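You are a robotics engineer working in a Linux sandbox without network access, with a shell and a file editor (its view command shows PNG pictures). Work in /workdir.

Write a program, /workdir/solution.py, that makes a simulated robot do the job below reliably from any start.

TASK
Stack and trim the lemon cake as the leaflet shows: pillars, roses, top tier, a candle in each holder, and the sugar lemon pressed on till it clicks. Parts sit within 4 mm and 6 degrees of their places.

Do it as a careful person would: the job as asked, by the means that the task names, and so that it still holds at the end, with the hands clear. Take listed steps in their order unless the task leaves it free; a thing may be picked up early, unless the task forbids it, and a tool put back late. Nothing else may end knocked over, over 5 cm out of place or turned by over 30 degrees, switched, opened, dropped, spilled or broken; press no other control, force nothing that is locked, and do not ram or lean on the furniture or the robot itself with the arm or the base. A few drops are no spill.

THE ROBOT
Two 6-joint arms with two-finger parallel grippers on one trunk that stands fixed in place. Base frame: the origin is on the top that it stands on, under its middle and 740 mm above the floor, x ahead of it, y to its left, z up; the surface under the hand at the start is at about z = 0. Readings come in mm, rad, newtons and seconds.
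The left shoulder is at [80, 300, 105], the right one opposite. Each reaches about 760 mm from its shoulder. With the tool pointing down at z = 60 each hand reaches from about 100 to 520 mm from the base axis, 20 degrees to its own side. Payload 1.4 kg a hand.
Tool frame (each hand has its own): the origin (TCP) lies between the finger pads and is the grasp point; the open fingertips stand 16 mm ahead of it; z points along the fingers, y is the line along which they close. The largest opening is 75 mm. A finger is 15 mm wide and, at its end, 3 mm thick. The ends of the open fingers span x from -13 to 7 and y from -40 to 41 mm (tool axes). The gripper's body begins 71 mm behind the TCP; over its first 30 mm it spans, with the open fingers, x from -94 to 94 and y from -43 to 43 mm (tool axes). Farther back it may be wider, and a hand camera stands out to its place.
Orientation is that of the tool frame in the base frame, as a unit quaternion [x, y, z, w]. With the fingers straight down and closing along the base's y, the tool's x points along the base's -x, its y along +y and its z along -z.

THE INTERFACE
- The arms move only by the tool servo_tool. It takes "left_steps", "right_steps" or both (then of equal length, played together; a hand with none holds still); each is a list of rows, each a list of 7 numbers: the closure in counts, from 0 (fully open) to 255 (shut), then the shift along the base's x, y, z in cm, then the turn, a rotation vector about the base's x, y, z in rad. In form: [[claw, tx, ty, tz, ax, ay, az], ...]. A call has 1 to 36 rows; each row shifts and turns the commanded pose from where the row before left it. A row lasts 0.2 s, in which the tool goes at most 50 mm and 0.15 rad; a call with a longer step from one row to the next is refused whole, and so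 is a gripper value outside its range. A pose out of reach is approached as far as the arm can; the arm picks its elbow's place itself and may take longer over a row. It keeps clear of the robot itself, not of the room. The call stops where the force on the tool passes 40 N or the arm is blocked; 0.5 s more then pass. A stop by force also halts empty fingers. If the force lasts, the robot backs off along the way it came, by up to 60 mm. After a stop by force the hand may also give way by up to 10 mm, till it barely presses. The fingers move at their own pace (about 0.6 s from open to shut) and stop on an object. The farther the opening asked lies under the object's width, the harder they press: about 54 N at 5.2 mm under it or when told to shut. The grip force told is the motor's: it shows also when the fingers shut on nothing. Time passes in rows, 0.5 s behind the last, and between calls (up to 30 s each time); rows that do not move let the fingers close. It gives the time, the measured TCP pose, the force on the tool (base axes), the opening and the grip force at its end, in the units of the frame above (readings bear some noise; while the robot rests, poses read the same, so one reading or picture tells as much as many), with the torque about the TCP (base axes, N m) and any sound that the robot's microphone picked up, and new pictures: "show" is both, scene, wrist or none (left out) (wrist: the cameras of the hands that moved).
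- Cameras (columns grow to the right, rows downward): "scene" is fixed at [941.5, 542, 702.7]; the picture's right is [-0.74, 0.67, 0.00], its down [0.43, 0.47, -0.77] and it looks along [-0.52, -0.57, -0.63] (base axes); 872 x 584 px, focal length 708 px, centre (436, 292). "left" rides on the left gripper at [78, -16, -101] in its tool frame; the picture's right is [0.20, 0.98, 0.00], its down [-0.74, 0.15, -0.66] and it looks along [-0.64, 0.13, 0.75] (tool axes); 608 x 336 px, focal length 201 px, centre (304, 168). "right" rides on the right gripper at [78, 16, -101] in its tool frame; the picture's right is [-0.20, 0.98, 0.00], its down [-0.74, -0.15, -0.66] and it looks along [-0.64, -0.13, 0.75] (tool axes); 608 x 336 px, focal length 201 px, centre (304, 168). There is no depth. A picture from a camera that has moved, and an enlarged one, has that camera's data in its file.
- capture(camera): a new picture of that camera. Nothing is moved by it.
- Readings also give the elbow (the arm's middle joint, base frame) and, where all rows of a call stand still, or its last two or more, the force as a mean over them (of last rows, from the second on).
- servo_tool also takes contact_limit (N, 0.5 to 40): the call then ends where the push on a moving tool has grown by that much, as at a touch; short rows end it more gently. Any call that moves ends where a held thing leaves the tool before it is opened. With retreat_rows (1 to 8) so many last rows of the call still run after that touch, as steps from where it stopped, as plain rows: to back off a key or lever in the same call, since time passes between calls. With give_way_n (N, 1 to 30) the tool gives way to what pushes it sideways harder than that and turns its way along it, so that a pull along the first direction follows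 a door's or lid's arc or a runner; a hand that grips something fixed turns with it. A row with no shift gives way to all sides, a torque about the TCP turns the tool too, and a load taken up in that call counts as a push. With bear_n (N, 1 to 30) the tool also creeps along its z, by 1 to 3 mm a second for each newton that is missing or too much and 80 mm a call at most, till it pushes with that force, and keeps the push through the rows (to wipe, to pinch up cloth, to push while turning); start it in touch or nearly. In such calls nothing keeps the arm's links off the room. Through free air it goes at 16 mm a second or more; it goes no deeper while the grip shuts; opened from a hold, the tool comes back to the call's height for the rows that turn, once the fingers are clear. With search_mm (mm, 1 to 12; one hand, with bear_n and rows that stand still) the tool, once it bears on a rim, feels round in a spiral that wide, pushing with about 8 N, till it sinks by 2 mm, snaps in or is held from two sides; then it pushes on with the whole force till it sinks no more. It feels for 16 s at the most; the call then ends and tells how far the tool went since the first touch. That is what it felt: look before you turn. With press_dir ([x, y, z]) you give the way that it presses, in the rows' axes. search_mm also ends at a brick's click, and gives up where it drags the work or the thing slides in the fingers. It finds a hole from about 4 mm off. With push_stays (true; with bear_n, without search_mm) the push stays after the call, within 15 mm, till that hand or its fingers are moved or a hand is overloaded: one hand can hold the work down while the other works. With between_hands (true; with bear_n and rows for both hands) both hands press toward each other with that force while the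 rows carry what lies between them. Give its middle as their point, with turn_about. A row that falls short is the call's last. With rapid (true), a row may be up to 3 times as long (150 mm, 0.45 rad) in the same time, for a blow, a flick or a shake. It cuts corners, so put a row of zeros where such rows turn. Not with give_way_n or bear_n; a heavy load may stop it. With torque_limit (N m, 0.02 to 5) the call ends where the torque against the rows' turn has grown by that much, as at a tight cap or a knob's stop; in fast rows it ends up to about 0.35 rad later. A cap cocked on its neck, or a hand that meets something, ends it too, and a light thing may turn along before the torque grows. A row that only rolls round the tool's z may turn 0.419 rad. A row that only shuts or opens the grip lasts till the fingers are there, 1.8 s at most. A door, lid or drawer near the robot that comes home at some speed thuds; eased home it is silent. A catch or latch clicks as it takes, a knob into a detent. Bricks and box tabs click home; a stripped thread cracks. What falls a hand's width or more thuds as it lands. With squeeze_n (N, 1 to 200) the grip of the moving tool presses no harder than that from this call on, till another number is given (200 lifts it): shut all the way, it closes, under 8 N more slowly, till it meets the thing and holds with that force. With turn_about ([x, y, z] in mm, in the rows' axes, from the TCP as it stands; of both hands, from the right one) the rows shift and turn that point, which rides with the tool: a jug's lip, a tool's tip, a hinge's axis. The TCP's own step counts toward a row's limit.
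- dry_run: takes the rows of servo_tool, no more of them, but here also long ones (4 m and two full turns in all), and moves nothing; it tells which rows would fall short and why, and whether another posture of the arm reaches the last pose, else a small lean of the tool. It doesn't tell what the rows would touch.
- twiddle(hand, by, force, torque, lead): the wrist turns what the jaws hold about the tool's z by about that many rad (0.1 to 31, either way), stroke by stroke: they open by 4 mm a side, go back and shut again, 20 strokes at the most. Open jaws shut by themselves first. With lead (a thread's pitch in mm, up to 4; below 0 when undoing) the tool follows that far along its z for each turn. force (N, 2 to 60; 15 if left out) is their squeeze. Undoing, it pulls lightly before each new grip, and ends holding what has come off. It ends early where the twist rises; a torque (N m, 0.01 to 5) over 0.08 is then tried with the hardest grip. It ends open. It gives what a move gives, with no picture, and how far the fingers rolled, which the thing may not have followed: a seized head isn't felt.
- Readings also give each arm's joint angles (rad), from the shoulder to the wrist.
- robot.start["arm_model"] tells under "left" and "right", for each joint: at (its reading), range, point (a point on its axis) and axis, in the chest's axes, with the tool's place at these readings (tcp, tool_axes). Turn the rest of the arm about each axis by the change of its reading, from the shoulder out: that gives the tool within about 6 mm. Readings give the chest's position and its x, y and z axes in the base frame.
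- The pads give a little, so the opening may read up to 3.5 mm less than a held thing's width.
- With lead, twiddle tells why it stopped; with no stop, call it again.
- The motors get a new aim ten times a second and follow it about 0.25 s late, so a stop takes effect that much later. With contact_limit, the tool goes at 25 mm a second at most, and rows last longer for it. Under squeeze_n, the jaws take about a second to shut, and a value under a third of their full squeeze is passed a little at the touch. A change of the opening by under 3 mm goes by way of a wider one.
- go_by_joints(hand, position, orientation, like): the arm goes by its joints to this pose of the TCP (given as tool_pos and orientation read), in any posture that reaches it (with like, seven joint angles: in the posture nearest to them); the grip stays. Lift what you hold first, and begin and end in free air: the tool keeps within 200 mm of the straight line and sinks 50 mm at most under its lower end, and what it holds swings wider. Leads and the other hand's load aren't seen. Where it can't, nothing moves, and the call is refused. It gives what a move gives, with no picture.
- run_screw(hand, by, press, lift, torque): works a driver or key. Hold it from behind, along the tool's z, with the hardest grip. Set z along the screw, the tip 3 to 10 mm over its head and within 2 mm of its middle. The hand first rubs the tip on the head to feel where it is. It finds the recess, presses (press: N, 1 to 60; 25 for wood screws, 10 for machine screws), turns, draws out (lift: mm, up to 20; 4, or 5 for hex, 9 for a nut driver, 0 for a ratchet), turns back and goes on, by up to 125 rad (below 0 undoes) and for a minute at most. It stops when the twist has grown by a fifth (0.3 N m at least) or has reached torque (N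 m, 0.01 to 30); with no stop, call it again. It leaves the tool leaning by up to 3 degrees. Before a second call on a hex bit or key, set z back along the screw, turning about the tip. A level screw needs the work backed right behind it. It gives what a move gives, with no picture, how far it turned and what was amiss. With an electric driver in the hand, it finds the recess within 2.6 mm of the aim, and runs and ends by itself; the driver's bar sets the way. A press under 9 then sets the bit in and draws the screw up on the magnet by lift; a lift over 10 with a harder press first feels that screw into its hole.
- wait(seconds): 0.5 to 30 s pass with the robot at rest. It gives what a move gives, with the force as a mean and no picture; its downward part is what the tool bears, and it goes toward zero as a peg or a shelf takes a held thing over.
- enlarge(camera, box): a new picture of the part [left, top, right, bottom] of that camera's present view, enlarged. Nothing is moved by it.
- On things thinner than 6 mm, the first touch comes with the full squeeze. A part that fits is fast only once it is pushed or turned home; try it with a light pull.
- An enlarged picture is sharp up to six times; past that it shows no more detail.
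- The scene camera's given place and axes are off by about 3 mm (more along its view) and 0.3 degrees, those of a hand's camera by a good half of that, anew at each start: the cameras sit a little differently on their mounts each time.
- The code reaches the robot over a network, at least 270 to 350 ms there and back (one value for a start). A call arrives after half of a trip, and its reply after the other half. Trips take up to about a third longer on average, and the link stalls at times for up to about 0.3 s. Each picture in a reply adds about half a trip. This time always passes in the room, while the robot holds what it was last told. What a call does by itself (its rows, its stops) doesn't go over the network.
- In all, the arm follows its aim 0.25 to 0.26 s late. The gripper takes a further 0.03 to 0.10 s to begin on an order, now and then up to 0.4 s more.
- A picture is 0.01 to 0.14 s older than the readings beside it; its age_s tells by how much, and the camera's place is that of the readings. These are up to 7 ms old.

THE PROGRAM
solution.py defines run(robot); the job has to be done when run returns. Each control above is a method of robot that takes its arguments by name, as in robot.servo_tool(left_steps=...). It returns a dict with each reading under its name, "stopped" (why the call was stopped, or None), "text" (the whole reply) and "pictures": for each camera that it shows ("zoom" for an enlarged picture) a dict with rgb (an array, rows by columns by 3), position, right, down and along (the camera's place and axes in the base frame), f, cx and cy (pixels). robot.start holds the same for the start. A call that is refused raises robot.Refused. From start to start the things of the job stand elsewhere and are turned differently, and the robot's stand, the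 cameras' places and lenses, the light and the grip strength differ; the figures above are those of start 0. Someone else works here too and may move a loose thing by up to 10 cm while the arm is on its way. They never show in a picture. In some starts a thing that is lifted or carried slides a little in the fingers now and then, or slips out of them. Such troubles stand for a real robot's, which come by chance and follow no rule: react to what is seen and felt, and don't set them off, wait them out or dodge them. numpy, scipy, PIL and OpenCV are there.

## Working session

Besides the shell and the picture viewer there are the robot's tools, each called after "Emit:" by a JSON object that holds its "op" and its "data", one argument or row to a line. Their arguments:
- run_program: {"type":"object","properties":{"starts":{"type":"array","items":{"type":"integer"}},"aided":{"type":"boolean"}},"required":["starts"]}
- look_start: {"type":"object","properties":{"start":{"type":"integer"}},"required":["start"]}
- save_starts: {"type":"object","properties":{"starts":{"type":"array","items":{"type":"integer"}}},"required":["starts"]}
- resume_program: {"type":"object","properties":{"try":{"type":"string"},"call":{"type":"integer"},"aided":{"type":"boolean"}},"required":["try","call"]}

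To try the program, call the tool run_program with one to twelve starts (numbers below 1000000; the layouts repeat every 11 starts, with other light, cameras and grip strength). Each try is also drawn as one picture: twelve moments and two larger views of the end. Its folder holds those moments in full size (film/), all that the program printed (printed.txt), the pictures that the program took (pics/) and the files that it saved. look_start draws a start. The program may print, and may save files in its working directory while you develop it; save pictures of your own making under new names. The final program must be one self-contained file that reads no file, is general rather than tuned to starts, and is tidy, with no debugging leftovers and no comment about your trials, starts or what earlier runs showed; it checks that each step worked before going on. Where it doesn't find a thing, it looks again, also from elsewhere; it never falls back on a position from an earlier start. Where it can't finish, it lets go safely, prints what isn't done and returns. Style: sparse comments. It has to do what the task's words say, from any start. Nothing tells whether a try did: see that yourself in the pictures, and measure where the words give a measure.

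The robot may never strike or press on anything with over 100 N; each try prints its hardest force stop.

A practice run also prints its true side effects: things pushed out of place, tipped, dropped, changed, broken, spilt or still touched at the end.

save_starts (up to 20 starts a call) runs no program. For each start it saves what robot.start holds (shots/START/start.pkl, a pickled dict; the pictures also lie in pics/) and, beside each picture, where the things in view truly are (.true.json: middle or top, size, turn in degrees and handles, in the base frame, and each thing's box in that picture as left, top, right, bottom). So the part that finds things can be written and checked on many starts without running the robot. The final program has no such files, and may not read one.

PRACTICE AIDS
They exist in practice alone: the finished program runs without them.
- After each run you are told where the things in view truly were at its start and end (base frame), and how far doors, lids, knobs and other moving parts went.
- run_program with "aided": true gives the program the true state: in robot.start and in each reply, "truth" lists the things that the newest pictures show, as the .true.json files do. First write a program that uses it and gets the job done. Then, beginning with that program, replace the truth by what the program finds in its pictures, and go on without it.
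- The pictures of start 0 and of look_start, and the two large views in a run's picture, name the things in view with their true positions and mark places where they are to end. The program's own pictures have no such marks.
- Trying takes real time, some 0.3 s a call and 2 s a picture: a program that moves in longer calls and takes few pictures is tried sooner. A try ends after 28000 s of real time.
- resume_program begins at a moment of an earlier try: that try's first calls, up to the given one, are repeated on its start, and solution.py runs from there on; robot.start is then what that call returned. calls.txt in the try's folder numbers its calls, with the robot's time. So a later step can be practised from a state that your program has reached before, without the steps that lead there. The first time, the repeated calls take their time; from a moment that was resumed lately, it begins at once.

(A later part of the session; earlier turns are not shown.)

```bash
cd /workdir && wc -l src/*.py dev/*.py && cat dev/log.py dev/dbg.py dev/mk.sh dev/build.sh
```

```text
   222 src/a_geom.py
   389 src/b_world.py
    86 src/c_survey.py
   236 src/d_plan.py
    80 src/e_arm.py
   151 src/f_sight.py
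   291 src/g_job.py
    21 dev/camerr.py
    47 dev/camfit.py
  1459 dev/core.py
    21 dev/dbg.py
     9 dev/drift.py
    19 dev/e2.py
    30 dev/e3.py
    43 dev/e4.py
    23 dev/e5.py
    25 dev/e6.py
    27 dev/e7.py
    21 dev/e8.py
    50 dev/geo1.py
    22 dev/kin0.py
    27 dev/leaf.py
    17 dev/leaf2.py
    28 dev/lem.py
   112 dev/lib.py
    51 dev/log.py
    30 dev/mock.py
    14 dev/montage.py
    28 dev/off.py
   100 dev/plan0.py
    30 dev/plan1.py
    22 dev/plan2.py
    26 dev/shapes.py
    12 dev/shapes2.py
    45 dev/simarm.py
     6 dev/skip.py
    17 dev/stats.py
    10 dev/t.py
     9 dev/tcheck.py
    11 dev/tile.py
     8 dev/tin.py
    14 dev/tplan.py
    27 dev/tslide.py
     9 dev/tslide2.py
  3925 total


import pickle, time, traceback, copy, os
np.set_printoptions(precision=2, suppress=True, linewidth=200)
_LOG = {'n': 0, 'calls': 0, 't': 0., 't0': time.time()}
def _w(*words):
    f = lambda w: '%.2f' % w if isinstance(w, float) else tag(w) if isinstance(w, Slot) else str(np.array(w)) if isinstance(w, (tuple, list)) else str(w)
    with open('log.txt', 'a') as o: o.write('%4d %5.0f %s\n' % (_LOG['calls'], _LOG['t'], ' '.join(map(f, words))))
note = _w
_observe = World.observe
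def _obs(self, name, picture, *a, **k):
    n = _LOG['n'] = _LOG['n'] + 1
    self.last = None
    if _LOG.get('pic') is not picture:
        _LOG['pic'], _LOG['k'] = picture, n
        cv2.imwrite('i%03d.png' % n, picture['rgb'][..., ::-1])
    before = copy.deepcopy(self)
    r = _observe(self, name, picture, *a, **k)
    cv2.imwrite('o%03d.jpg' % n, overlay(self, picture, str(n)))
    pickle.dump((before.__dict__, name, {q: v for q, v in picture.items() if q != 'rgb'}, _LOG['k'], a, k, self.x), open('s%03d.pkl' % n, 'wb')) if False else None
    d = dict(before.__dict__); d['stock'] = {q: [s.filled for s in v] for q, v in d['stock'].items()}; d['goal'] = {q: [s.filled for s in v] for q, v in d['goal'].items()}; d.pop('rng')
    pickle.dump((d, name, {q: v for q, v in picture.items() if q != 'rgb'}, _LOG['k'], [x for x in a if not isinstance(x, Slot)], self.x), open('s%03d.pkl' % n, 'wb'))
    _w('  obs', n, name, '%.1f' % self.last[4] if self.last else '-')
    return r
World.observe = _obs
_move = Arm.move
def _mv(self, path, speed, learn=1.):
    w, h = self.world, self.hand; q0 = w.q[h].copy(); sag = self.sag.copy()
    r = _move(self, path, speed, learn)
    T = forward(w.base[h], np.array([q0, path[-1], w.q[h]]))[:, :3, 3]
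    f = lambda v, k='%.0f': ' '.join(k % x for x in v)
    with open('moves.txt', 'a') as o:
        o.write('%d %s L%.1f | want %s | miss %s | dq %s | eq %s | sag %s | F %s\n' % (_LOG['calls'], h[0], learn, f(T[1] - T[0], '%.1f'), f(T[2] - T[1], '%.1f'), f((path[-1] - q0) * 1000), f((w.q[h] - path[-1]) * 1000), f(sag * 1000), f(self.reply[h + '_ft_force'])))
    return r
Arm.move = _mv
class _Counted:
    def __init__(s, r): s._r = r; s.start = r.start; s.Refused = r.Refused
    def __getattr__(s, n):
        def f(**k):
            r = getattr(s._r, n)(**k); _LOG['calls'] += 1; _LOG['t'] = r.get('time', _LOG['t'])
            extra = [l for l in r['text'].split('\n') if not l.startswith(('left_', 'right_', 'time', 'chest', 'left joints', 'right joints'))]
            if n == 'servo_tool' and (r['stopped'] or extra): _w('  REPLY', r['stopped'], ' | '.join(extra)[:300])
            return r
        return f
_run = run
def run(robot):
    try:
        _run(_Counted(robot))
    except Exception:
        print(traceback.format_exc()[-700:])
    print('real %.0f s' % (time.time() - _LOG['t0']))


def overlay(world, picture, label='', scale=1.):
    im = cv2.resize(picture['rgb'][..., ::-1], None, fx=scale, fy=scale, interpolation=cv2.INTER_CUBIC)
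    if getattr(world, 'last', None):
        lines, things, res, found, _ = world.last
        for p, f in zip(lines['pixels'], found):
            c = (0, 255, 0) if f > .1 else (0, 0, 255)
            cv2.circle(im, tuple(int(v) for v in ((p + .5) * scale - .5) * 16), 14, c, -1, cv2.LINE_AA, 4)
    cv2.putText(im, label, (4, 14), 0, .45, (255, 0, 255), 1)
    return im


def tag(t):
    if isinstance(t, Slot):
        return '%s@%s%d,%d' % (t.kind[:3], t.carrier[:2], *t.local[:2, 3])
    return t if isinstance(t, str) else 'held'


def brief(seen):
    return ' '.join('%s:%.2f/%d' % (tag(k), *v) for k, v in seen.items())
#!/bin/bash
# mk.sh exp.py -> solution.py = program + exp (own run) + logging
cd /workdir; bash dev/build.sh "$@" dev/dbg.py dev/log.py
#!/bin/bash
# build.sh            -> clean solution.py (lines marked '# dev' left out)
# build.sh extras...  -> solution.py with the dev lines and the extras ; dev/core.py always has the dev lines
cd /workdir; cat src/[a-z]_*.py > dev/core.py; printf '\n\ndef note(*words):\n    pass\n' >> dev/core.py
if [ $# = 0 ]; then cat src/[a-z]_*.py | grep -v '  # dev$' > solution.py; else cat dev/core.py "$@" > solution.py; fi
```

```bash
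cd /workdir && cat src/a_geom.py src/b_world.py
```

```text
"""Stacks and trims the lemon cake: pillars, roses, top tier, holders with candles, sugar lemon.

Outlines in the pictures keep one estimate of where the things and the hands truly are. Every part is
carried along a planned, collision-free way, lined up over its place by sight and checked afterwards.
Lengths are in mm, angles in rad.
"""
import itertools
import re

import cv2
import numpy as np
from scipy.spatial import ConvexHull
from scipy.spatial.transform import Rotation

HANDS = ('left', 'right')
UP = np.array([0., 0., 1.])


class Trouble(Exception):
    """A step that did not work."""


class Changed(Trouble):
    """A thing has moved and was found again, so the step has to be planned anew."""


# ---------------------------------------------------------------- geometry

def norm(v):
    return np.linalg.norm(v, axis=-1)


def turn(axis, angle):
    c, s = np.cos(angle), np.sin(angle)
    i, j = (axis + 1) % 3, (axis + 2) % 3
    R = np.zeros(np.shape(angle) + (3, 3))
    R[..., axis, axis], R[..., i, i], R[..., j, j], R[..., j, i], R[..., i, j] = 1, c, c, s, -s
    return R


def frame(p, R=np.eye(3)):
    T = np.zeros(np.broadcast_shapes(np.shape(p)[:-1], R.shape[:-2]) + (4, 4))
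    T[..., :3, :3], T[..., :3, 3], T[..., 3, 3] = R, p, 1
    return T


def inverse(T):
    R = np.swapaxes(T[..., :3, :3], -1, -2)
    return frame(-(R @ T[..., :3, 3:])[..., 0], R)


def nudge(x):
    """The frame of a shift and a rotation vector."""
    return frame(x[..., :3], Rotation.from_rotvec(x[..., 3:]).as_matrix())


def planar(x):
    """The frame of a place and a turn on the table."""
    return frame(np.asarray(x, float) * [1, 1, 0], turn(2, np.asarray(x)[..., 2]))


def apply(T, points):
    return points @ np.swapaxes(T[..., :3, :3], -1, -2) + T[..., None, :3, 3]


def rotvec(R):
    return Rotation.from_matrix(R).as_rotvec()


def raised(T, height):
    return frame(np.multiply.outer(height, UP)) @ T


def ring(radius, count, z, first=0.):
    a = first + 2 * np.pi * np.arange(count) / count
    return np.c_[radius * np.cos(a), radius * np.sin(a), np.full(count, float(z))]


def grid(xs, ys, zs):
    return np.array(list(itertools.product(xs, ys, zs)), float)


def aimed(heading, pitch):
    """Tool axes that close level, with the fingers `pitch` off straight down toward `heading`."""
    return turn(2, heading) @ turn(1, np.pi - pitch)


# ---------------------------------------------------------------- the arms

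UPPER_ARM, FOREARM, ELBOW_BEND = 264., 252.24, 0.2402
SHOULDER, TCP = np.array([20., 0., 105.]), np.array([44., 0., 166.3])
JOINT_LOW = np.array([-2.5, -0.15, 0.5, -1.536, -1.536, -2.059])
JOINT_HIGH = np.array([2.5, 2.059, 3.054, 1.536, 1.536, 2.059])


def links(q):
    """Elbow, wrist and wrist centre in the arm's own plane, and the tool's axes there."""
    def along(length, angle):
        return length * np.stack([np.sin(angle), 0 * angle, np.cos(angle)], -1)
    lean = q[..., 1] + q[..., 2] + q[..., 3]
    elbow = SHOULDER + along(UPPER_ARM, q[..., 1])
    wrist = elbow + along(FOREARM, q[..., 1] + q[..., 2] - ELBOW_BEND)
    return elbow, wrist, wrist + along(74, lean), turn(1, lean) @ turn(0, -q[..., 4]) @ turn(2, q[..., 5])


def forward(base, q):
    _, _, centre, R = links(q)
    return frame(base, turn(2, q[..., 0])) @ frame(centre + R @ TCP, R)


def backward(base, T):
    """Joint angles for a tool frame; a pose out of reach gives a straight arm."""
    centre = T[..., :3, 3] - T[..., :3, :3] @ TCP - base
    swing = np.arctan2(centre[..., 1], centre[..., 0])
    R = turn(2, -swing) @ T[..., :3, :3]
    lean = np.pi - np.arctan2(R[..., 0, 2], -R[..., 2, 2])
    side = np.arcsin(np.clip(R[..., 1, 2], -1, 1))
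    out = norm(centre[..., :2]) - 74 * np.sin(lean) - SHOULDER[0]
    up = centre[..., 2] - 74 * np.cos(lean) - SHOULDER[2]
    bend = np.arccos(np.clip((out ** 2 + up ** 2 - UPPER_ARM ** 2 - FOREARM ** 2) / (2 * UPPER_ARM * FOREARM), -1, 1))
    lift = np.arctan2(out, up) - np.arctan2(FOREARM * np.sin(bend), UPPER_ARM + FOREARM * np.cos(bend))
    rest = turn(0, side) @ turn(1, -lean) @ R
    elbow = bend + ELBOW_BEND
    return np.stack([swing, lift, elbow, lean - lift - elbow, side, np.arctan2(rest[..., 1, 0], rest[..., 0, 0])], -1)


def weight_arms(q):
    """How hard its own weight turns the shoulder, elbow and two wrist joints."""
    elbow, wrist, centre, R = links(q)
    e, w, hand = elbow[..., 0], wrist[..., 0], centre[..., 0] + 25 * R[..., 0, 2]
    side = -60 * np.sin(q[..., 4]) * np.cos(q[..., 1] + q[..., 2] + q[..., 3])
    return np.stack([1.2 * hand + 1.15 * e + w / 2 - 57, 1.2 * hand - 1.7 * e + w / 2, 1.2 * (hand - w), side], -1) / 1000


def camera_mount(hand):
    s = 1 if hand == 'left' else -1
    axes = np.array([[.203 * s, .9792, 0], [-.7387, .1528 * s, -.6565], [-.6428, .1336 * s, .7543]]).T
    return frame([77.3, -16.2 * s, -100.1], Rotation.from_matrix(axes).as_matrix())


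# ---------------------------------------------------------------- the things

class Piece:
    """A convex bit of a thing. `slop` tells how far its real outline may lie off this one."""

    def __init__(self, colour, slop, points, solid=None):
        self.colour, self.slop, self.points = colour, slop, points
        self.size = np.ptp(points[:, 0]) / 2
        self.faces = None if solid is None else np.unique(ConvexHull(solid).equations.round(5), axis=0)


def lathe(colour, slop, *profile):
    """A piece turned about z from (radius, height) pairs."""
    radii, heights = np.array(profile, float).T
    count = 96 if radii.max() > 30 else 32
    piece = Piece(colour, slop, np.vstack([ring(r, count, z) for r, z in profile]),
                  np.vstack([ring(r, count // 3, z) for r, z in profile]))
    piece.drum = (radii.max(), heights.min(), heights.max())
    return piece


def holes(radius, places):
    return [Piece('dark', .1, p + ring(radius, 24, .05)) for p in places]


def board(low, high):
    rim = grid(np.linspace(low[0], high[0], 21), np.linspace(low[1], high[1], 21), (low[2], high[2]))
    return Piece('wood', .4, rim, grid(*zip(low, high)))


PILLAR_HOLES, ROSE_HOLES = ring(40, 4, 66, np.pi / 4), ring(70, 6, 66)
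PILLAR_STOCK = grid((-27.5, 27.5), (-30, 30), [37])
ROSE_STOCK = grid((-70, 0, 70), (-25, 25), [25])
HOLDER_STOCK = grid((-82.5, -27.5, 27.5, 82.5), [78], [25])
CANDLE_STOCK = grid((-82.5, -27.5, 27.5, 82.5), [128], [6])
TIER_TOP, TIER_PEG, PILLAR_HEIGHT, CUP_FLOOR, POST_TOP = 45., 8., 55., 1.7, 26.
HOLDER_HOLES = ring(34, 4, TIER_TOP)
TIER_STOCK, LEMON_STOCK = np.array([-132.5, -40, 37 + TIER_PEG]), np.array([3., -100.3, 37.])
BOARDS = {'tray': np.array([[-119.5, -52, 0], [119.5, 155, 25]]), 'block': np.array([[-200., -145, 0], [58, 63, 37]])}

SHAPES = {
    'cake': [lathe('yellow', .6, (88, 5), (88, 61), (87.3, 63.5), (85.5, 65.3), (83, 66)),
             lathe(None, 1, (105, 0), (105, 3), (90, 11)), *holes(5.3, PILLAR_HOLES), *holes(2.95, ROSE_HOLES)],
    'tray': [board(*BOARDS['tray']), *holes(2.95, ROSE_STOCK), *holes(2.95, HOLDER_STOCK),
             *holes(4.5, CANDLE_STOCK + 19 * UP)],
    'block': [board(*BOARDS['block']), *holes(5.3, PILLAR_STOCK)],
    'pillar': [lathe('white', .2, (1.6, -30), (4.7, -22.5), (4.95, 2)),
               lathe('white', .15, (10.45, 0), (10.45, 4), (8.3, 7)),
               lathe('white', .25, (7.95, 5), (7.95, 47)),
               lathe('white', .15, (8, 45.5), (10.55, 50), (10.55, PILLAR_HEIGHT))],
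    'rose': [lathe('white', .15, (.6, -17.8), (2.5, -13.7), (2.5, 1)),
             lathe('green', 1.2, (5.8, 0), (10.2, 1.6), (9.5, 2.6)),
             lathe('pink', .6, (8.3, 3), (11.4, 6.7), (11.7, 10.7)),
             lathe('pink', .6, (8.7, 9), (8.5, 14.5)),
             lathe('pink', .5, (4.8, 13), (4.3, 18))],
    'holder': [lathe('teal', .15, (.6, -17.8), (2.45, -13.6), (2.45, 1)),
               lathe('teal', .2, (6.9, 0), (8.25, 1.5), (8.25, 13))],
    'candle': [lathe('blue', .25, (2, 0), (3.4, 1.1), (3.9, 3), (3.9, 5), (1, 9)),
               lathe('blue', .25, (1, 1), (3.9, 5), (3.9, 58), (1, 62)),
               lathe('blue', .4, (1, 54), (3.9, 58), (3.9, 60), (1.8, 64)), lathe(None, 1, (.6, 63), (.6, 70))],
    'tier': [lathe('white', .3, (57.8, 0), (57.8, 3)), lathe(None, 1, (53, 3), (53, 7), (50, 10)),
             lathe('yellow', .6, (49, 3), (49, 40), (48.3, 42.5), (46.5, 44.3), (44, TIER_TOP)),
             lathe('white', .15, (6.95, 43), (6.95, TIER_TOP + POST_TOP)),
             lathe('white', .2, (4.1, 69), (4.1, 80.5), (2.9, 82.7)), *holes(2.95, HOLDER_HOLES)],
    'lemon': [lathe('yellow', .25, (6.3, 0), (8.6, 2), (11.2, 5), (13.4, 10.5), (14, 15), (13.8, 20), (12.3, 24.5),
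                    (10.5, 28), (1.9, 37.5))],
}


def finger_pieces(width):
    rows = [(16, -6, 7, 3), (-8, -27, 7, 7.2), (-10, -29, 7, 7.5), (-40, -56, 7, 17.5)]
    corners = [np.vstack([grid((x0, x1), (s * width / 2, s * (width / 2 + thick)), [z]) for z, x0, x1, thick in pair])
               for s in (-1, 1) for pair in (rows[::2], rows[1::2])]
    return [Piece('dark', .4, points, points) for points in corners]


class Slot:
    """A place on a carrier (cake, tier, tray or block) into which one kind of part sinks by `depth`."""

    def __init__(self, kind, carrier, place, depth):
        self.kind, self.carrier, self.local, self.depth = kind, carrier, frame(place), depth
        self.filled = carrier in BOARDS


# ---------------------------------------------------------------- pictures

HUES = {'yellow': (50, 10), 'wood': (31, 9), 'pink': (350, 26), 'teal': (162, 32), 'blue': (215, 24), 'green': (90, 30)}


def likeness(colour, rgb):
    """How much pixels look like a colour, from 0 to 1."""
    hsv = cv2.cvtColor(np.float32(rgb).reshape(1, -1, 3) / 255, cv2.COLOR_RGB2HSV)[0].T.reshape((3,) + rgb.shape[:-1])
    if colour == 'white':
        return np.interp(hsv[1], [.2, .42, .7], [1, .25, .1]) * np.clip((hsv[2] - .15) / .2, 0, 1)
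    middle, width = HUES[colour]
    off = (hsv[0] - middle + 180) % 360 - 180
    return np.exp(-(off / width) ** 4) * np.clip((hsv[1] - .15) / .12, 0, 1) * np.clip((hsv[2] - .04) / .08, 0, 1)


def project(picture, seen):
    """Pixels of points given in the camera's axes."""
    return picture['f'] * seen[..., :2] / np.maximum(seen[..., 2:], 1) + [picture['cx'] - .5, picture['cy'] - .5]


def sample(image, pixels):
    pixels = np.float32(pixels)
    return cv2.remap(image, pixels[..., 0], pixels[..., 1], cv2.INTER_LINEAR, borderMode=cv2.BORDER_REPLICATE)


def in_picture(picture, pixels, margin):
    return np.all((pixels > margin) & (pixels < np.array(picture['rgb'].shape[1::-1]) - margin - 1), axis=-1)


def outline(picture, piece, T):
    """Evenly spread points of a piece's outline, in the camera's axes, and their outward directions."""
    seen = apply(T, piece.points)
    seen = seen[seen[:, 2] > 8]
    if len(seen) < 3:
        return None
    pixels = project(picture, seen)
    hull = cv2.convexHull(np.float32(pixels), returnPoints=False)[:, 0]
    after = np.roll(hull, -1)
    step = pixels[after] - pixels[hull]
    length = norm(step)
    ends = np.cumsum(length)
    spacing = np.clip(ends[-1] / 40, 3, 12)
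    marks = np.arange(spacing / 2, min(ends[-1], 6e4), spacing)
    k = np.searchsorted(ends, marks)
    a, b = seen[hull[k]], seen[after[k]]
    t = (1 - (ends[k] - marks) / length[k])[:, None]
    t = t / b[:, 2:] / (t / b[:, 2:] + (1 - t) / a[:, 2:])
    return a + t * (b - a), step[k, ::-1] * [1, -1] / length[k, None], pixels.min(0), pixels.max(0)


def hidden_by(piece, T, seen):
    """Which of the points lie behind or inside a piece."""
    normals = piece.faces[:, :3] @ T[:3, :3].T
    offset = piece.faces[:, 3] - normals @ T[:3, 3]
    rate = seen @ normals.T
    cross = -offset / np.where(abs(rate) < 1e-9, 1e-9, rate)
    enter, leave = np.where(rate < 0, cross, 0).max(1), np.where(rate >= 0, cross, 9).min(1)
    return (enter < leave) & (enter < 1 - .2 / norm(seen))


def edge_profiles(picture, pixels, normals, colours, reach):
    """Per outline point, how well an edge of its colour fits at each step along its normal, and where exactly."""
    image = cv2.GaussianBlur(np.float32(picture['rgb']), (0, 0), .8)
    steps = np.arange(-reach - 3, reach + 4.)
    line = pixels[:, None] + steps[:, None] * normals[:, None]
    rgb = sum(sample(image, line + k * normals[:, None, ::-1] * [1, -1]) for k in (-1, 0, 1)) / 3
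    slope = norm(rgb[:, 4:-2] - rgb[:, 2:-4]) / 2
    before, after = np.roll(slope, 1, 1), np.roll(slope, -1, 1)
    peak = (slope >= before) & (slope > after) & in_picture(picture, line[:, 3:-3], 2)
    where = steps[3:-3] + np.clip((after - before) / (4 * slope - 2 * before - 2 * after + 1e-6), -.5, .5)
    fit = peak * slope ** 2 / (slope ** 2 + 20)
    for colour in set(colours):
        rows = colours == colour
        if colour == 'dark':
            light = rgb[rows].sum(-1) + 15
            fit[rows] *= np.clip(4 * (1 - light[:, :-6] / light[:, 6:]), 0, 1)
        else:
            like = likeness(colour, rgb[rows])
            fit[rows] *= like[:, :-6] * (1 - .7 * like[:, 6:])
    return fit, where


def best_shift(fit, A, rng):
    """The draw `a` of unit Gaussians whose outline shifts `A @ a` meet the most edges."""
    left, size, right = np.linalg.svd(A, full_matrices=False)
    keep = size > .3 * np.sqrt(len(A)) * min(1, size[0] / np.sqrt(len(A)) / 3)
    B, reach = (left * size)[:, keep], fit.shape[1] // 2
    mean, spread = np.zeros(keep.sum()), 1.3 * np.eye(keep.sum())
    blur = max(1.2, norm(B).mean() / 4)
    gaps = np.subtract.outer(np.arange(fit.shape[1]), np.arange(fit.shape[1]))
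    rows = np.arange(len(B)) * fit.shape[1]
    for stage in range(9):
        soft = np.minimum(fit @ np.exp(-.5 * (gaps / blur) ** 2), 1).ravel()
        draws = mean + rng.normal(size=(2500 if stage == 0 else 500, len(mean))) @ spread
        draws[0] = mean
        at = np.clip(np.rint(draws @ B.T).astype(int) + reach, 0, 2 * reach)
        score = soft[at + rows].mean(1) * 80 - .5 * (draws ** 2).sum(1)
        elite = draws[np.argsort(-score)[:40]]
        mean = elite[0]
        spread = (elite - elite.mean(0)) / np.sqrt(len(elite))
        spread = 1.2 * np.linalg.cholesky(spread.T @ spread + 1e-6 * np.eye(len(mean))).T
        blur = max(1.2, blur * .75)
    return mean @ right[keep]


# ---------------------------------------------------------------- the estimate

def six(shift, angle):
    return [shift] * 3 + [angle] * 3


ARM_DOUBT = [.004, .008, .008, .045, .015, .045] + [.018] * 4 + [.001]
WOBBLE = np.array(six(.7, .004))
WRIST_SHIFT = np.array([[255., 0, 0], [0, -166, 0], [0, -44, 0]])
BACKLASH = .0023
GIVE = 1.


class World:
    """Where everything is: one Gaussian estimate, improved by the outlines in each picture."""

    def __init__(self, start):
        self.base = {h: np.array(start['arm_model'][h]['point'][0], float) * [1, 1, 0] for h in HANDS}
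        doubts = {'scene': [3, 3, 7, .005, .005, .005], 'lean': six(1, .01)}
        doubts.update({name: [1, 1, .01] for name in ('cake', 'tray', 'block', 'tier', 'lemon', 'stray')})
        for h in HANDS:
            doubts.update({('arm', h): ARM_DOUBT, ('foot', h): [4, 4, 2, .007, .007, .001], ('wobble', h): WOBBLE,
                           ('mount', h): six(1.5, .003), ('held', h): six(1, .01)})
        ends = np.cumsum([len(d) for d in doubts.values()])
        self.at = {key: slice(end - len(d), end) for (key, d), end in zip(doubts.items(), ends)}
        self.x, self.P = np.zeros(ends[-1]), np.diag(np.concatenate(list(doubts.values())) ** 2)
        self.rng = np.random.default_rng(0)
        self.q, self.width, self.slack = {}, {}, {h: 0. for h in HANDS}
        self.held = {}
        self.leaflet = self.askew = self.lost = None
        self.stock = {'pillar': [Slot('pillar', 'block', p, 30) for p in PILLAR_STOCK],
                      'rose': [Slot('rose', 'tray', p, 18) for p in ROSE_STOCK],
                      'tier': [Slot('tier', 'block', TIER_STOCK, 12)],
                      'holder': [Slot('holder', 'tray', p, 18) for p in HOLDER_STOCK],
                      'candle': [Slot('candle', 'tray', p, 19) for p in CANDLE_STOCK],
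                      'lemon': [Slot('lemon', 'block', LEMON_STOCK, 12)]}
        self.goal = {'pillar': [Slot('pillar', 'cake', p, 30) for p in PILLAR_HOLES],
                     'rose': [Slot('rose', 'cake', p, 18) for p in ROSE_HOLES],
                     'tier': [Slot('tier', 'cake', (66 + PILLAR_HEIGHT) * UP, TIER_PEG)],
                     'holder': [Slot('holder', 'tier', p, 18) for p in HOLDER_HOLES],
                     'candle': [Slot('candle', 'tier', p + CUP_FLOOR * UP, 13 - CUP_FLOOR) for p in HOLDER_HOLES],
                     'lemon': [Slot('lemon', 'tier', (TIER_TOP + POST_TOP) * UP, 11)]}
        self.read(start)

    def slots(self, kind=None):
        return [s for k in self.stock if kind in (None, k) for s in self.stock[k] + self.goal[k]]

    def home(self, kind):
        """The slot that the tier, or the lemon, is in."""
        return next((slot for slot in self.slots(kind) if slot.filled), self.stock[kind][0])

    def save(self):
        return self.x.copy(), self.P.copy()

    def restore(self, saved):
        self.x, self.P = saved[0].copy(), saved[1].copy()

    def reset(self, key, value, doubt):
        k = self.at[key]
        self.x[k], self.P[k], self.P[:, k] = value, 0, 0
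        self.P[k, k] = np.diag(np.square(doubt))

    def loosen(self, key, doubt):
        self.P[self.at[key], self.at[key]] += np.diag(np.square(doubt))

    def loosen_grip(self, hand, amount):
        """Allows for a held part having slid or swung between the pads."""
        T = self.in_hand(hand)
        slides = np.diag([1.5, .2, 1.5, .008, .05, .008]) * amount
        shifts, turns = slides[:, :3] + np.cross(slides[:, 3:], T[:3, 3] - 6 * UP), slides[:, 3:]
        root = np.c_[shifts @ T[:3, :3], turns @ T[:3, :3]]
        self.P[self.at['held', hand], self.at['held', hand]] += root.T @ root

    def read(self, reply):
        for h in HANDS:
            axes = Rotation.from_quat(reply[h + '_orientation']).as_matrix()
            q = backward(self.base[h], frame(reply[h + '_tool_pos'], axes))
            step = q - self.q.get(h, q)
            self.q[h], self.width[h] = q, reply[h + '_grip_width']
            self.slack[h] = np.clip(self.slack[h] + step[0] / BACKLASH, -1, 1)
            k, kept = self.at['wobble', h], np.exp(-norm(step) / .6)
            self.x[k] *= kept
            self.P[k] *= kept
            self.P[:, k] *= kept
            self.loosen(('wobble', h), WOBBLE * np.sqrt(1 - kept ** 2))

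    def bent(self, hand, q, x):
        """The true joint angles for those that the motors read."""
        e = x[..., self.at['arm', hand]]
        true = q + e[..., :6]
        true[..., 1:5] += e[..., 6:10] * weight_arms(q)
        true[..., 0] -= (BACKLASH + e[..., 10]) * self.slack[hand]
        return true

    def foot(self, hand, x):
        """Where the arm seems to stand: its readings are shifted so that the wrist's offsets hardly move the TCP."""
        wrist = x[..., self.at['arm', hand]][..., 3:6]
        return frame(self.base[hand] + wrist @ WRIST_SHIFT) @ nudge(x[..., self.at['foot', hand]])

    def tool(self, hand, x=None, q=None):
        """The true tool frame, now or at other motor readings."""
        x = self.x if x is None else x
        q = self.q[hand] if q is None else q
        return self.foot(hand, x) @ forward(np.zeros(3), self.bent(hand, q, x)) @ nudge(x[..., self.at['wobble', hand]])

    def joints(self, hand, T):
        """The motor readings at which the tool truly stands at T."""
        wobble = nudge(self.x[self.at['wobble', hand]])
        q = true = backward(np.zeros(3), inverse(self.foot(hand, self.x)) @ T @ inverse(wobble))
        for _ in range(3):
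            q = q + true - self.bent(hand, q, self.x)
        slack = np.clip(self.slack[hand] + (q[..., 0] - self.q[hand][0]) / .0015, -1, 1)
        q[..., 0] += BACKLASH * (slack - self.slack[hand])
        return q

    def lens(self, hand, x=None):
        """A hand's camera in its tool frame."""
        return camera_mount(hand) @ nudge((self.x if x is None else x)[..., self.at['mount', hand]])

    def camera(self, name, picture, x=None):
        x = self.x if x is None else x
        if name in HANDS:
            return self.tool(name, x) @ self.lens(name, x)
        axes = np.array([picture['right'], picture['down'], picture['along']]).T
        return frame(picture['position'], axes) @ nudge(x[..., self.at['scene']])

    def in_hand(self, hand, x=None):
        """The held part in the tool frame."""
        x = self.x if x is None else x
        return self.lens(hand, x) @ self.held[hand][1] @ nudge(x[..., self.at['held', hand]])

    def take(self, hand, kind, grip, doubt):
        self.held[hand] = kind, inverse(self.lens(hand)) @ grip
        self.reset(('held', hand), 0, doubt)

    def pose(self, thing, x=None):
        """The frame of a carrier, of the part in a slot, of a hand's fingers or of what it holds."""
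        x = self.x if x is None else x
        if isinstance(thing, Slot):
            T = self.pose(thing.carrier, x) @ thing.local
            if thing is self.askew:
                return T @ nudge(x[..., self.at['lean']])
            return T @ planar(x[..., self.at[thing.kind]]) if thing.filled and thing.kind in self.at else T
        if thing in ('tier', 'lemon'):
            return self.pose(self.home(thing), x)
        if thing in HANDS:
            return self.tool(thing, x)
        if thing == 'room':
            return frame(np.zeros(x.shape[:-1] + (3,)))
        if isinstance(thing, tuple):
            return self.tool(thing[1], x) @ self.in_hand(thing[1], x)
        return planar(x[..., self.at[thing]])

    def belongs(self, thing, key):
        """Whether a thing is, or sticks in, the one called `key`."""
        if not isinstance(thing, Slot) or key in (thing, thing.kind):
            return thing == key or isinstance(thing, Slot)
        if thing.carrier == 'block' and thing.kind in self.at:
            return False
        return thing.carrier == key or thing.carrier == 'tier' and self.belongs(self.home('tier'), key)

    def share(self, seen, key):
        """The share of a thing's outline that a picture showed, and how many of its points were in view."""
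        found = np.array([seen[thing] for thing in seen if self.belongs(thing, key)] + [(0, 0)])
        return found[:, 0] @ found[:, 1] / max(1, found[:, 1].sum()), found[:, 1].sum()

    def arm_pieces(self, hand):
        """Rough hulls of an arm, for what it hides."""
        q, half = self.q[hand], self.width[hand] / 2
        joints = apply(frame(self.base[hand], turn(2, q[0])), np.array([SHOULDER, *links(q)[:3]]))
        ball = np.vstack([ring(45, 6, 22), ring(45, 6, -22), [(0, 0, 50), (0, 0, -50)]])
        hulls = [np.vstack([a + ball, b + ball]) for a, b in zip(joints, joints[1:])]
        finger = np.vstack([grid((back, 9), (half - 1, half + thick), [z])
                            for z, back, thick in ((18, -8, 5), (-40, -60, 20), (-66, -96, 27))])
        boxes = [finger, finger * [1, -1, 1], grid((-98, 12), (-60, 60), (-62, -170)),
                 grid((0, 108), (-35, 35), (-92, -132))]
        hulls += [apply(self.tool(hand), points) for points in boxes]
        return [Piece(None, 1, points, points) for points in hulls]

    def things(self, camera=None):
        found = [(name, SHAPES[name]) for name in ('cake', 'tray', 'block')]
        found += [(slot, SHAPES[slot.kind]) for slot in self.slots() if slot.filled]
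        found += [(('held', h), SHAPES[kind]) for h, (kind, _) in self.held.items() if camera in (h, 'scene')]
        if camera == 'scene':
            found.append(('room', self.arm_pieces('left') + self.arm_pieces('right')))
        if camera in HANDS:
            found.append((camera, finger_pieces(self.width[camera] + (GIVE if camera in self.held else 0))))
        return found

    def outlines(self, name, picture, x, things, clip=True):
        """The outline points that a camera should see, each with its thing and piece."""
        view = inverse(self.camera(name, picture, x))
        drawn = []
        for index, (thing, pieces) in enumerate(things):
            T = view @ self.pose(thing, x)
            for piece in pieces:
                line = outline(picture, piece, T)
                if line and (not clip or np.all(line[3] > 0) and np.all(line[2] < picture['rgb'].shape[1::-1])):
                    drawn.append((index, piece, T, line))
        if not drawn:
            return None
        owner = np.concatenate([np.full(len(d[3][0]), k) for k, d in enumerate(drawn)])
        seen, normals = (np.vstack([d[3][k] for d in drawn]) for k in (0, 1))
        pixels = project(picture, seen)
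        colours = np.array([d[1].colour or '' for d in drawn])[owner]
        keep = in_picture(picture, pixels, 3 if clip else -300) & (colours != '')
        inner = seen - np.c_[normals, np.zeros(len(seen))] * seen[:, 2:] / picture['f']
        for k, (_, piece, T, (_, _, low, high)) in enumerate(drawn):
            near = keep & (owner != k) & np.all((pixels > low - 2) & (pixels < high + 2), axis=1)
            if piece.faces is not None and near.any():
                flat = np.array([d[1].faces is None for d in drawn])[owner[near]]
                keep[near] = ~hidden_by(piece, T, np.where(flat[:, None], seen[near], (seen[near] + inner[near]) / 2))
        if keep.sum() < 12:
            return None
        owner = owner[keep]
        thing, slop, size = np.array([(d[0], d[1].slop, d[1].size) for d in drawn])[owner].T
        return dict(seen=seen[keep], pixels=pixels[keep], normals=normals[keep], colours=colours[keep], owner=owner,
                    thing=thing.astype(int), slop=slop, size=size)

    def sensitivity(self, name, picture, x, root, things, lines):
        """How far each outline point moves along its normal for each column of `root`."""
        states = np.vstack([x, x + 1e-3 * root.T])
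        views = inverse(self.camera(name, picture, states))
        seen, normals = lines['seen'], lines['normals']
        pull = picture['f'] * np.c_[normals, -(normals * seen[:, :2]).sum(1) / seen[:, 2]] / seen[:, 2:]
        A = np.zeros((len(seen), root.shape[1]))
        for index in np.unique(lines['thing']):
            rows = lines['thing'] == index
            T = views @ self.pose(things[index][0], states)
            change = (T[1:] - T[0]) @ inverse(T[0]) * 1e3
            A[rows] = np.einsum('ni,sij,nj->ns', pull[rows], change[:, :3], np.c_[seen[rows], np.ones(rows.sum())])
        return A

    def observe(self, name, picture, only=None, search=True):
        """Fits the outlines to a picture; tells for each thing the share of its outline found, and its size."""
        if name in HANDS:
            self.loosen(('wobble', name), six(.15, .001))
        things = self.things(name)
        doubt = np.sqrt(np.diag(self.P))
        values, vectors = np.linalg.eigh(self.P / np.outer(doubt, doubt))
        root = doubt[:, None] * vectors * np.sqrt(np.maximum(values, 1e-12))
        a = np.zeros(len(self.x))
        for sweep in range(0 if search else 1, 4):
            x = self.x + root @ a
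            lines = self.outlines(name, picture, x, things)
            if lines is None:
                return {}
            A = self.sensitivity(name, picture, x, root, things, lines)
            slop = np.hypot(.3, lines['slop'] * picture['f'] / lines['seen'][:, 2])
            reach = int(np.clip(4 * np.percentile(norm(A), 90), 8, 150)) if sweep == 0 else 10
            fit, where = edge_profiles(picture, lines['pixels'], lines['normals'], lines['colours'], reach)
            fit *= np.array([only is None or self.belongs(thing, only) for thing, _ in things])[lines['thing'], None]
            counts = np.bincount(lines['owner'])[lines['owner']]
            if sweep == 0:
                riding = np.array([isinstance(thing, tuple) for thing, _ in things])[lines['thing']]
                fingers = np.array([thing in HANDS for thing, _ in things])[lines['thing']]
                free = np.eye(len(a))
                for rows in (fingers, ~riding & ~fingers, riding):
                    rows = np.flatnonzero(rows & (fit.max(1) > 0))
                    if len(rows) > 10:
                        rows = self.rng.permutation(rows)[:300]
                        ahead = np.rint(A[rows] @ a).astype(int)
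                        moved = fit[rows[:, None], np.clip(np.arange(fit.shape[1]) + ahead[:, None], 0, 2 * reach)]
                        a = a + free @ best_shift(moved, A[rows] @ free, self.rng)
                        known = A[rows] @ free / np.sqrt(len(rows)) * 3
                        free = free @ np.linalg.inv(np.linalg.cholesky(np.eye(len(a)) + known.T @ known)).T
                continue
            start = a
            for width in ((4, 3, 2), (2, 1.5, 1), (1, 1))[sweep - 1]:
                gate = np.hypot(width, 1.5 * slop)
                match = fit * np.exp(-.5 * ((where - (A @ (a - start))[:, None]) / gate[:, None]) ** 2)
                best = match.argmax(1)
                rows = np.arange(len(best))
                target, found = where[rows, best] + A @ start, match[rows, best]
                weight = found / (found + .25) * np.minimum(1, 8 / counts) / slop ** 2
                information = np.eye(len(a)) + A.T @ (weight[:, None] * A)
                a = np.linalg.solve(information, A.T @ (weight * target))
        self.x = self.x + root @ a
        self.P = root @ np.linalg.solve(information, root.T)
        self.last = lines, things, target - A @ a, found, norm(a)  # dev
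        return {things[k][0]: ((found[lines['thing'] == k] > .1).mean(), (lines['thing'] == k).sum())
                for k in np.unique(lines['thing'])}
```

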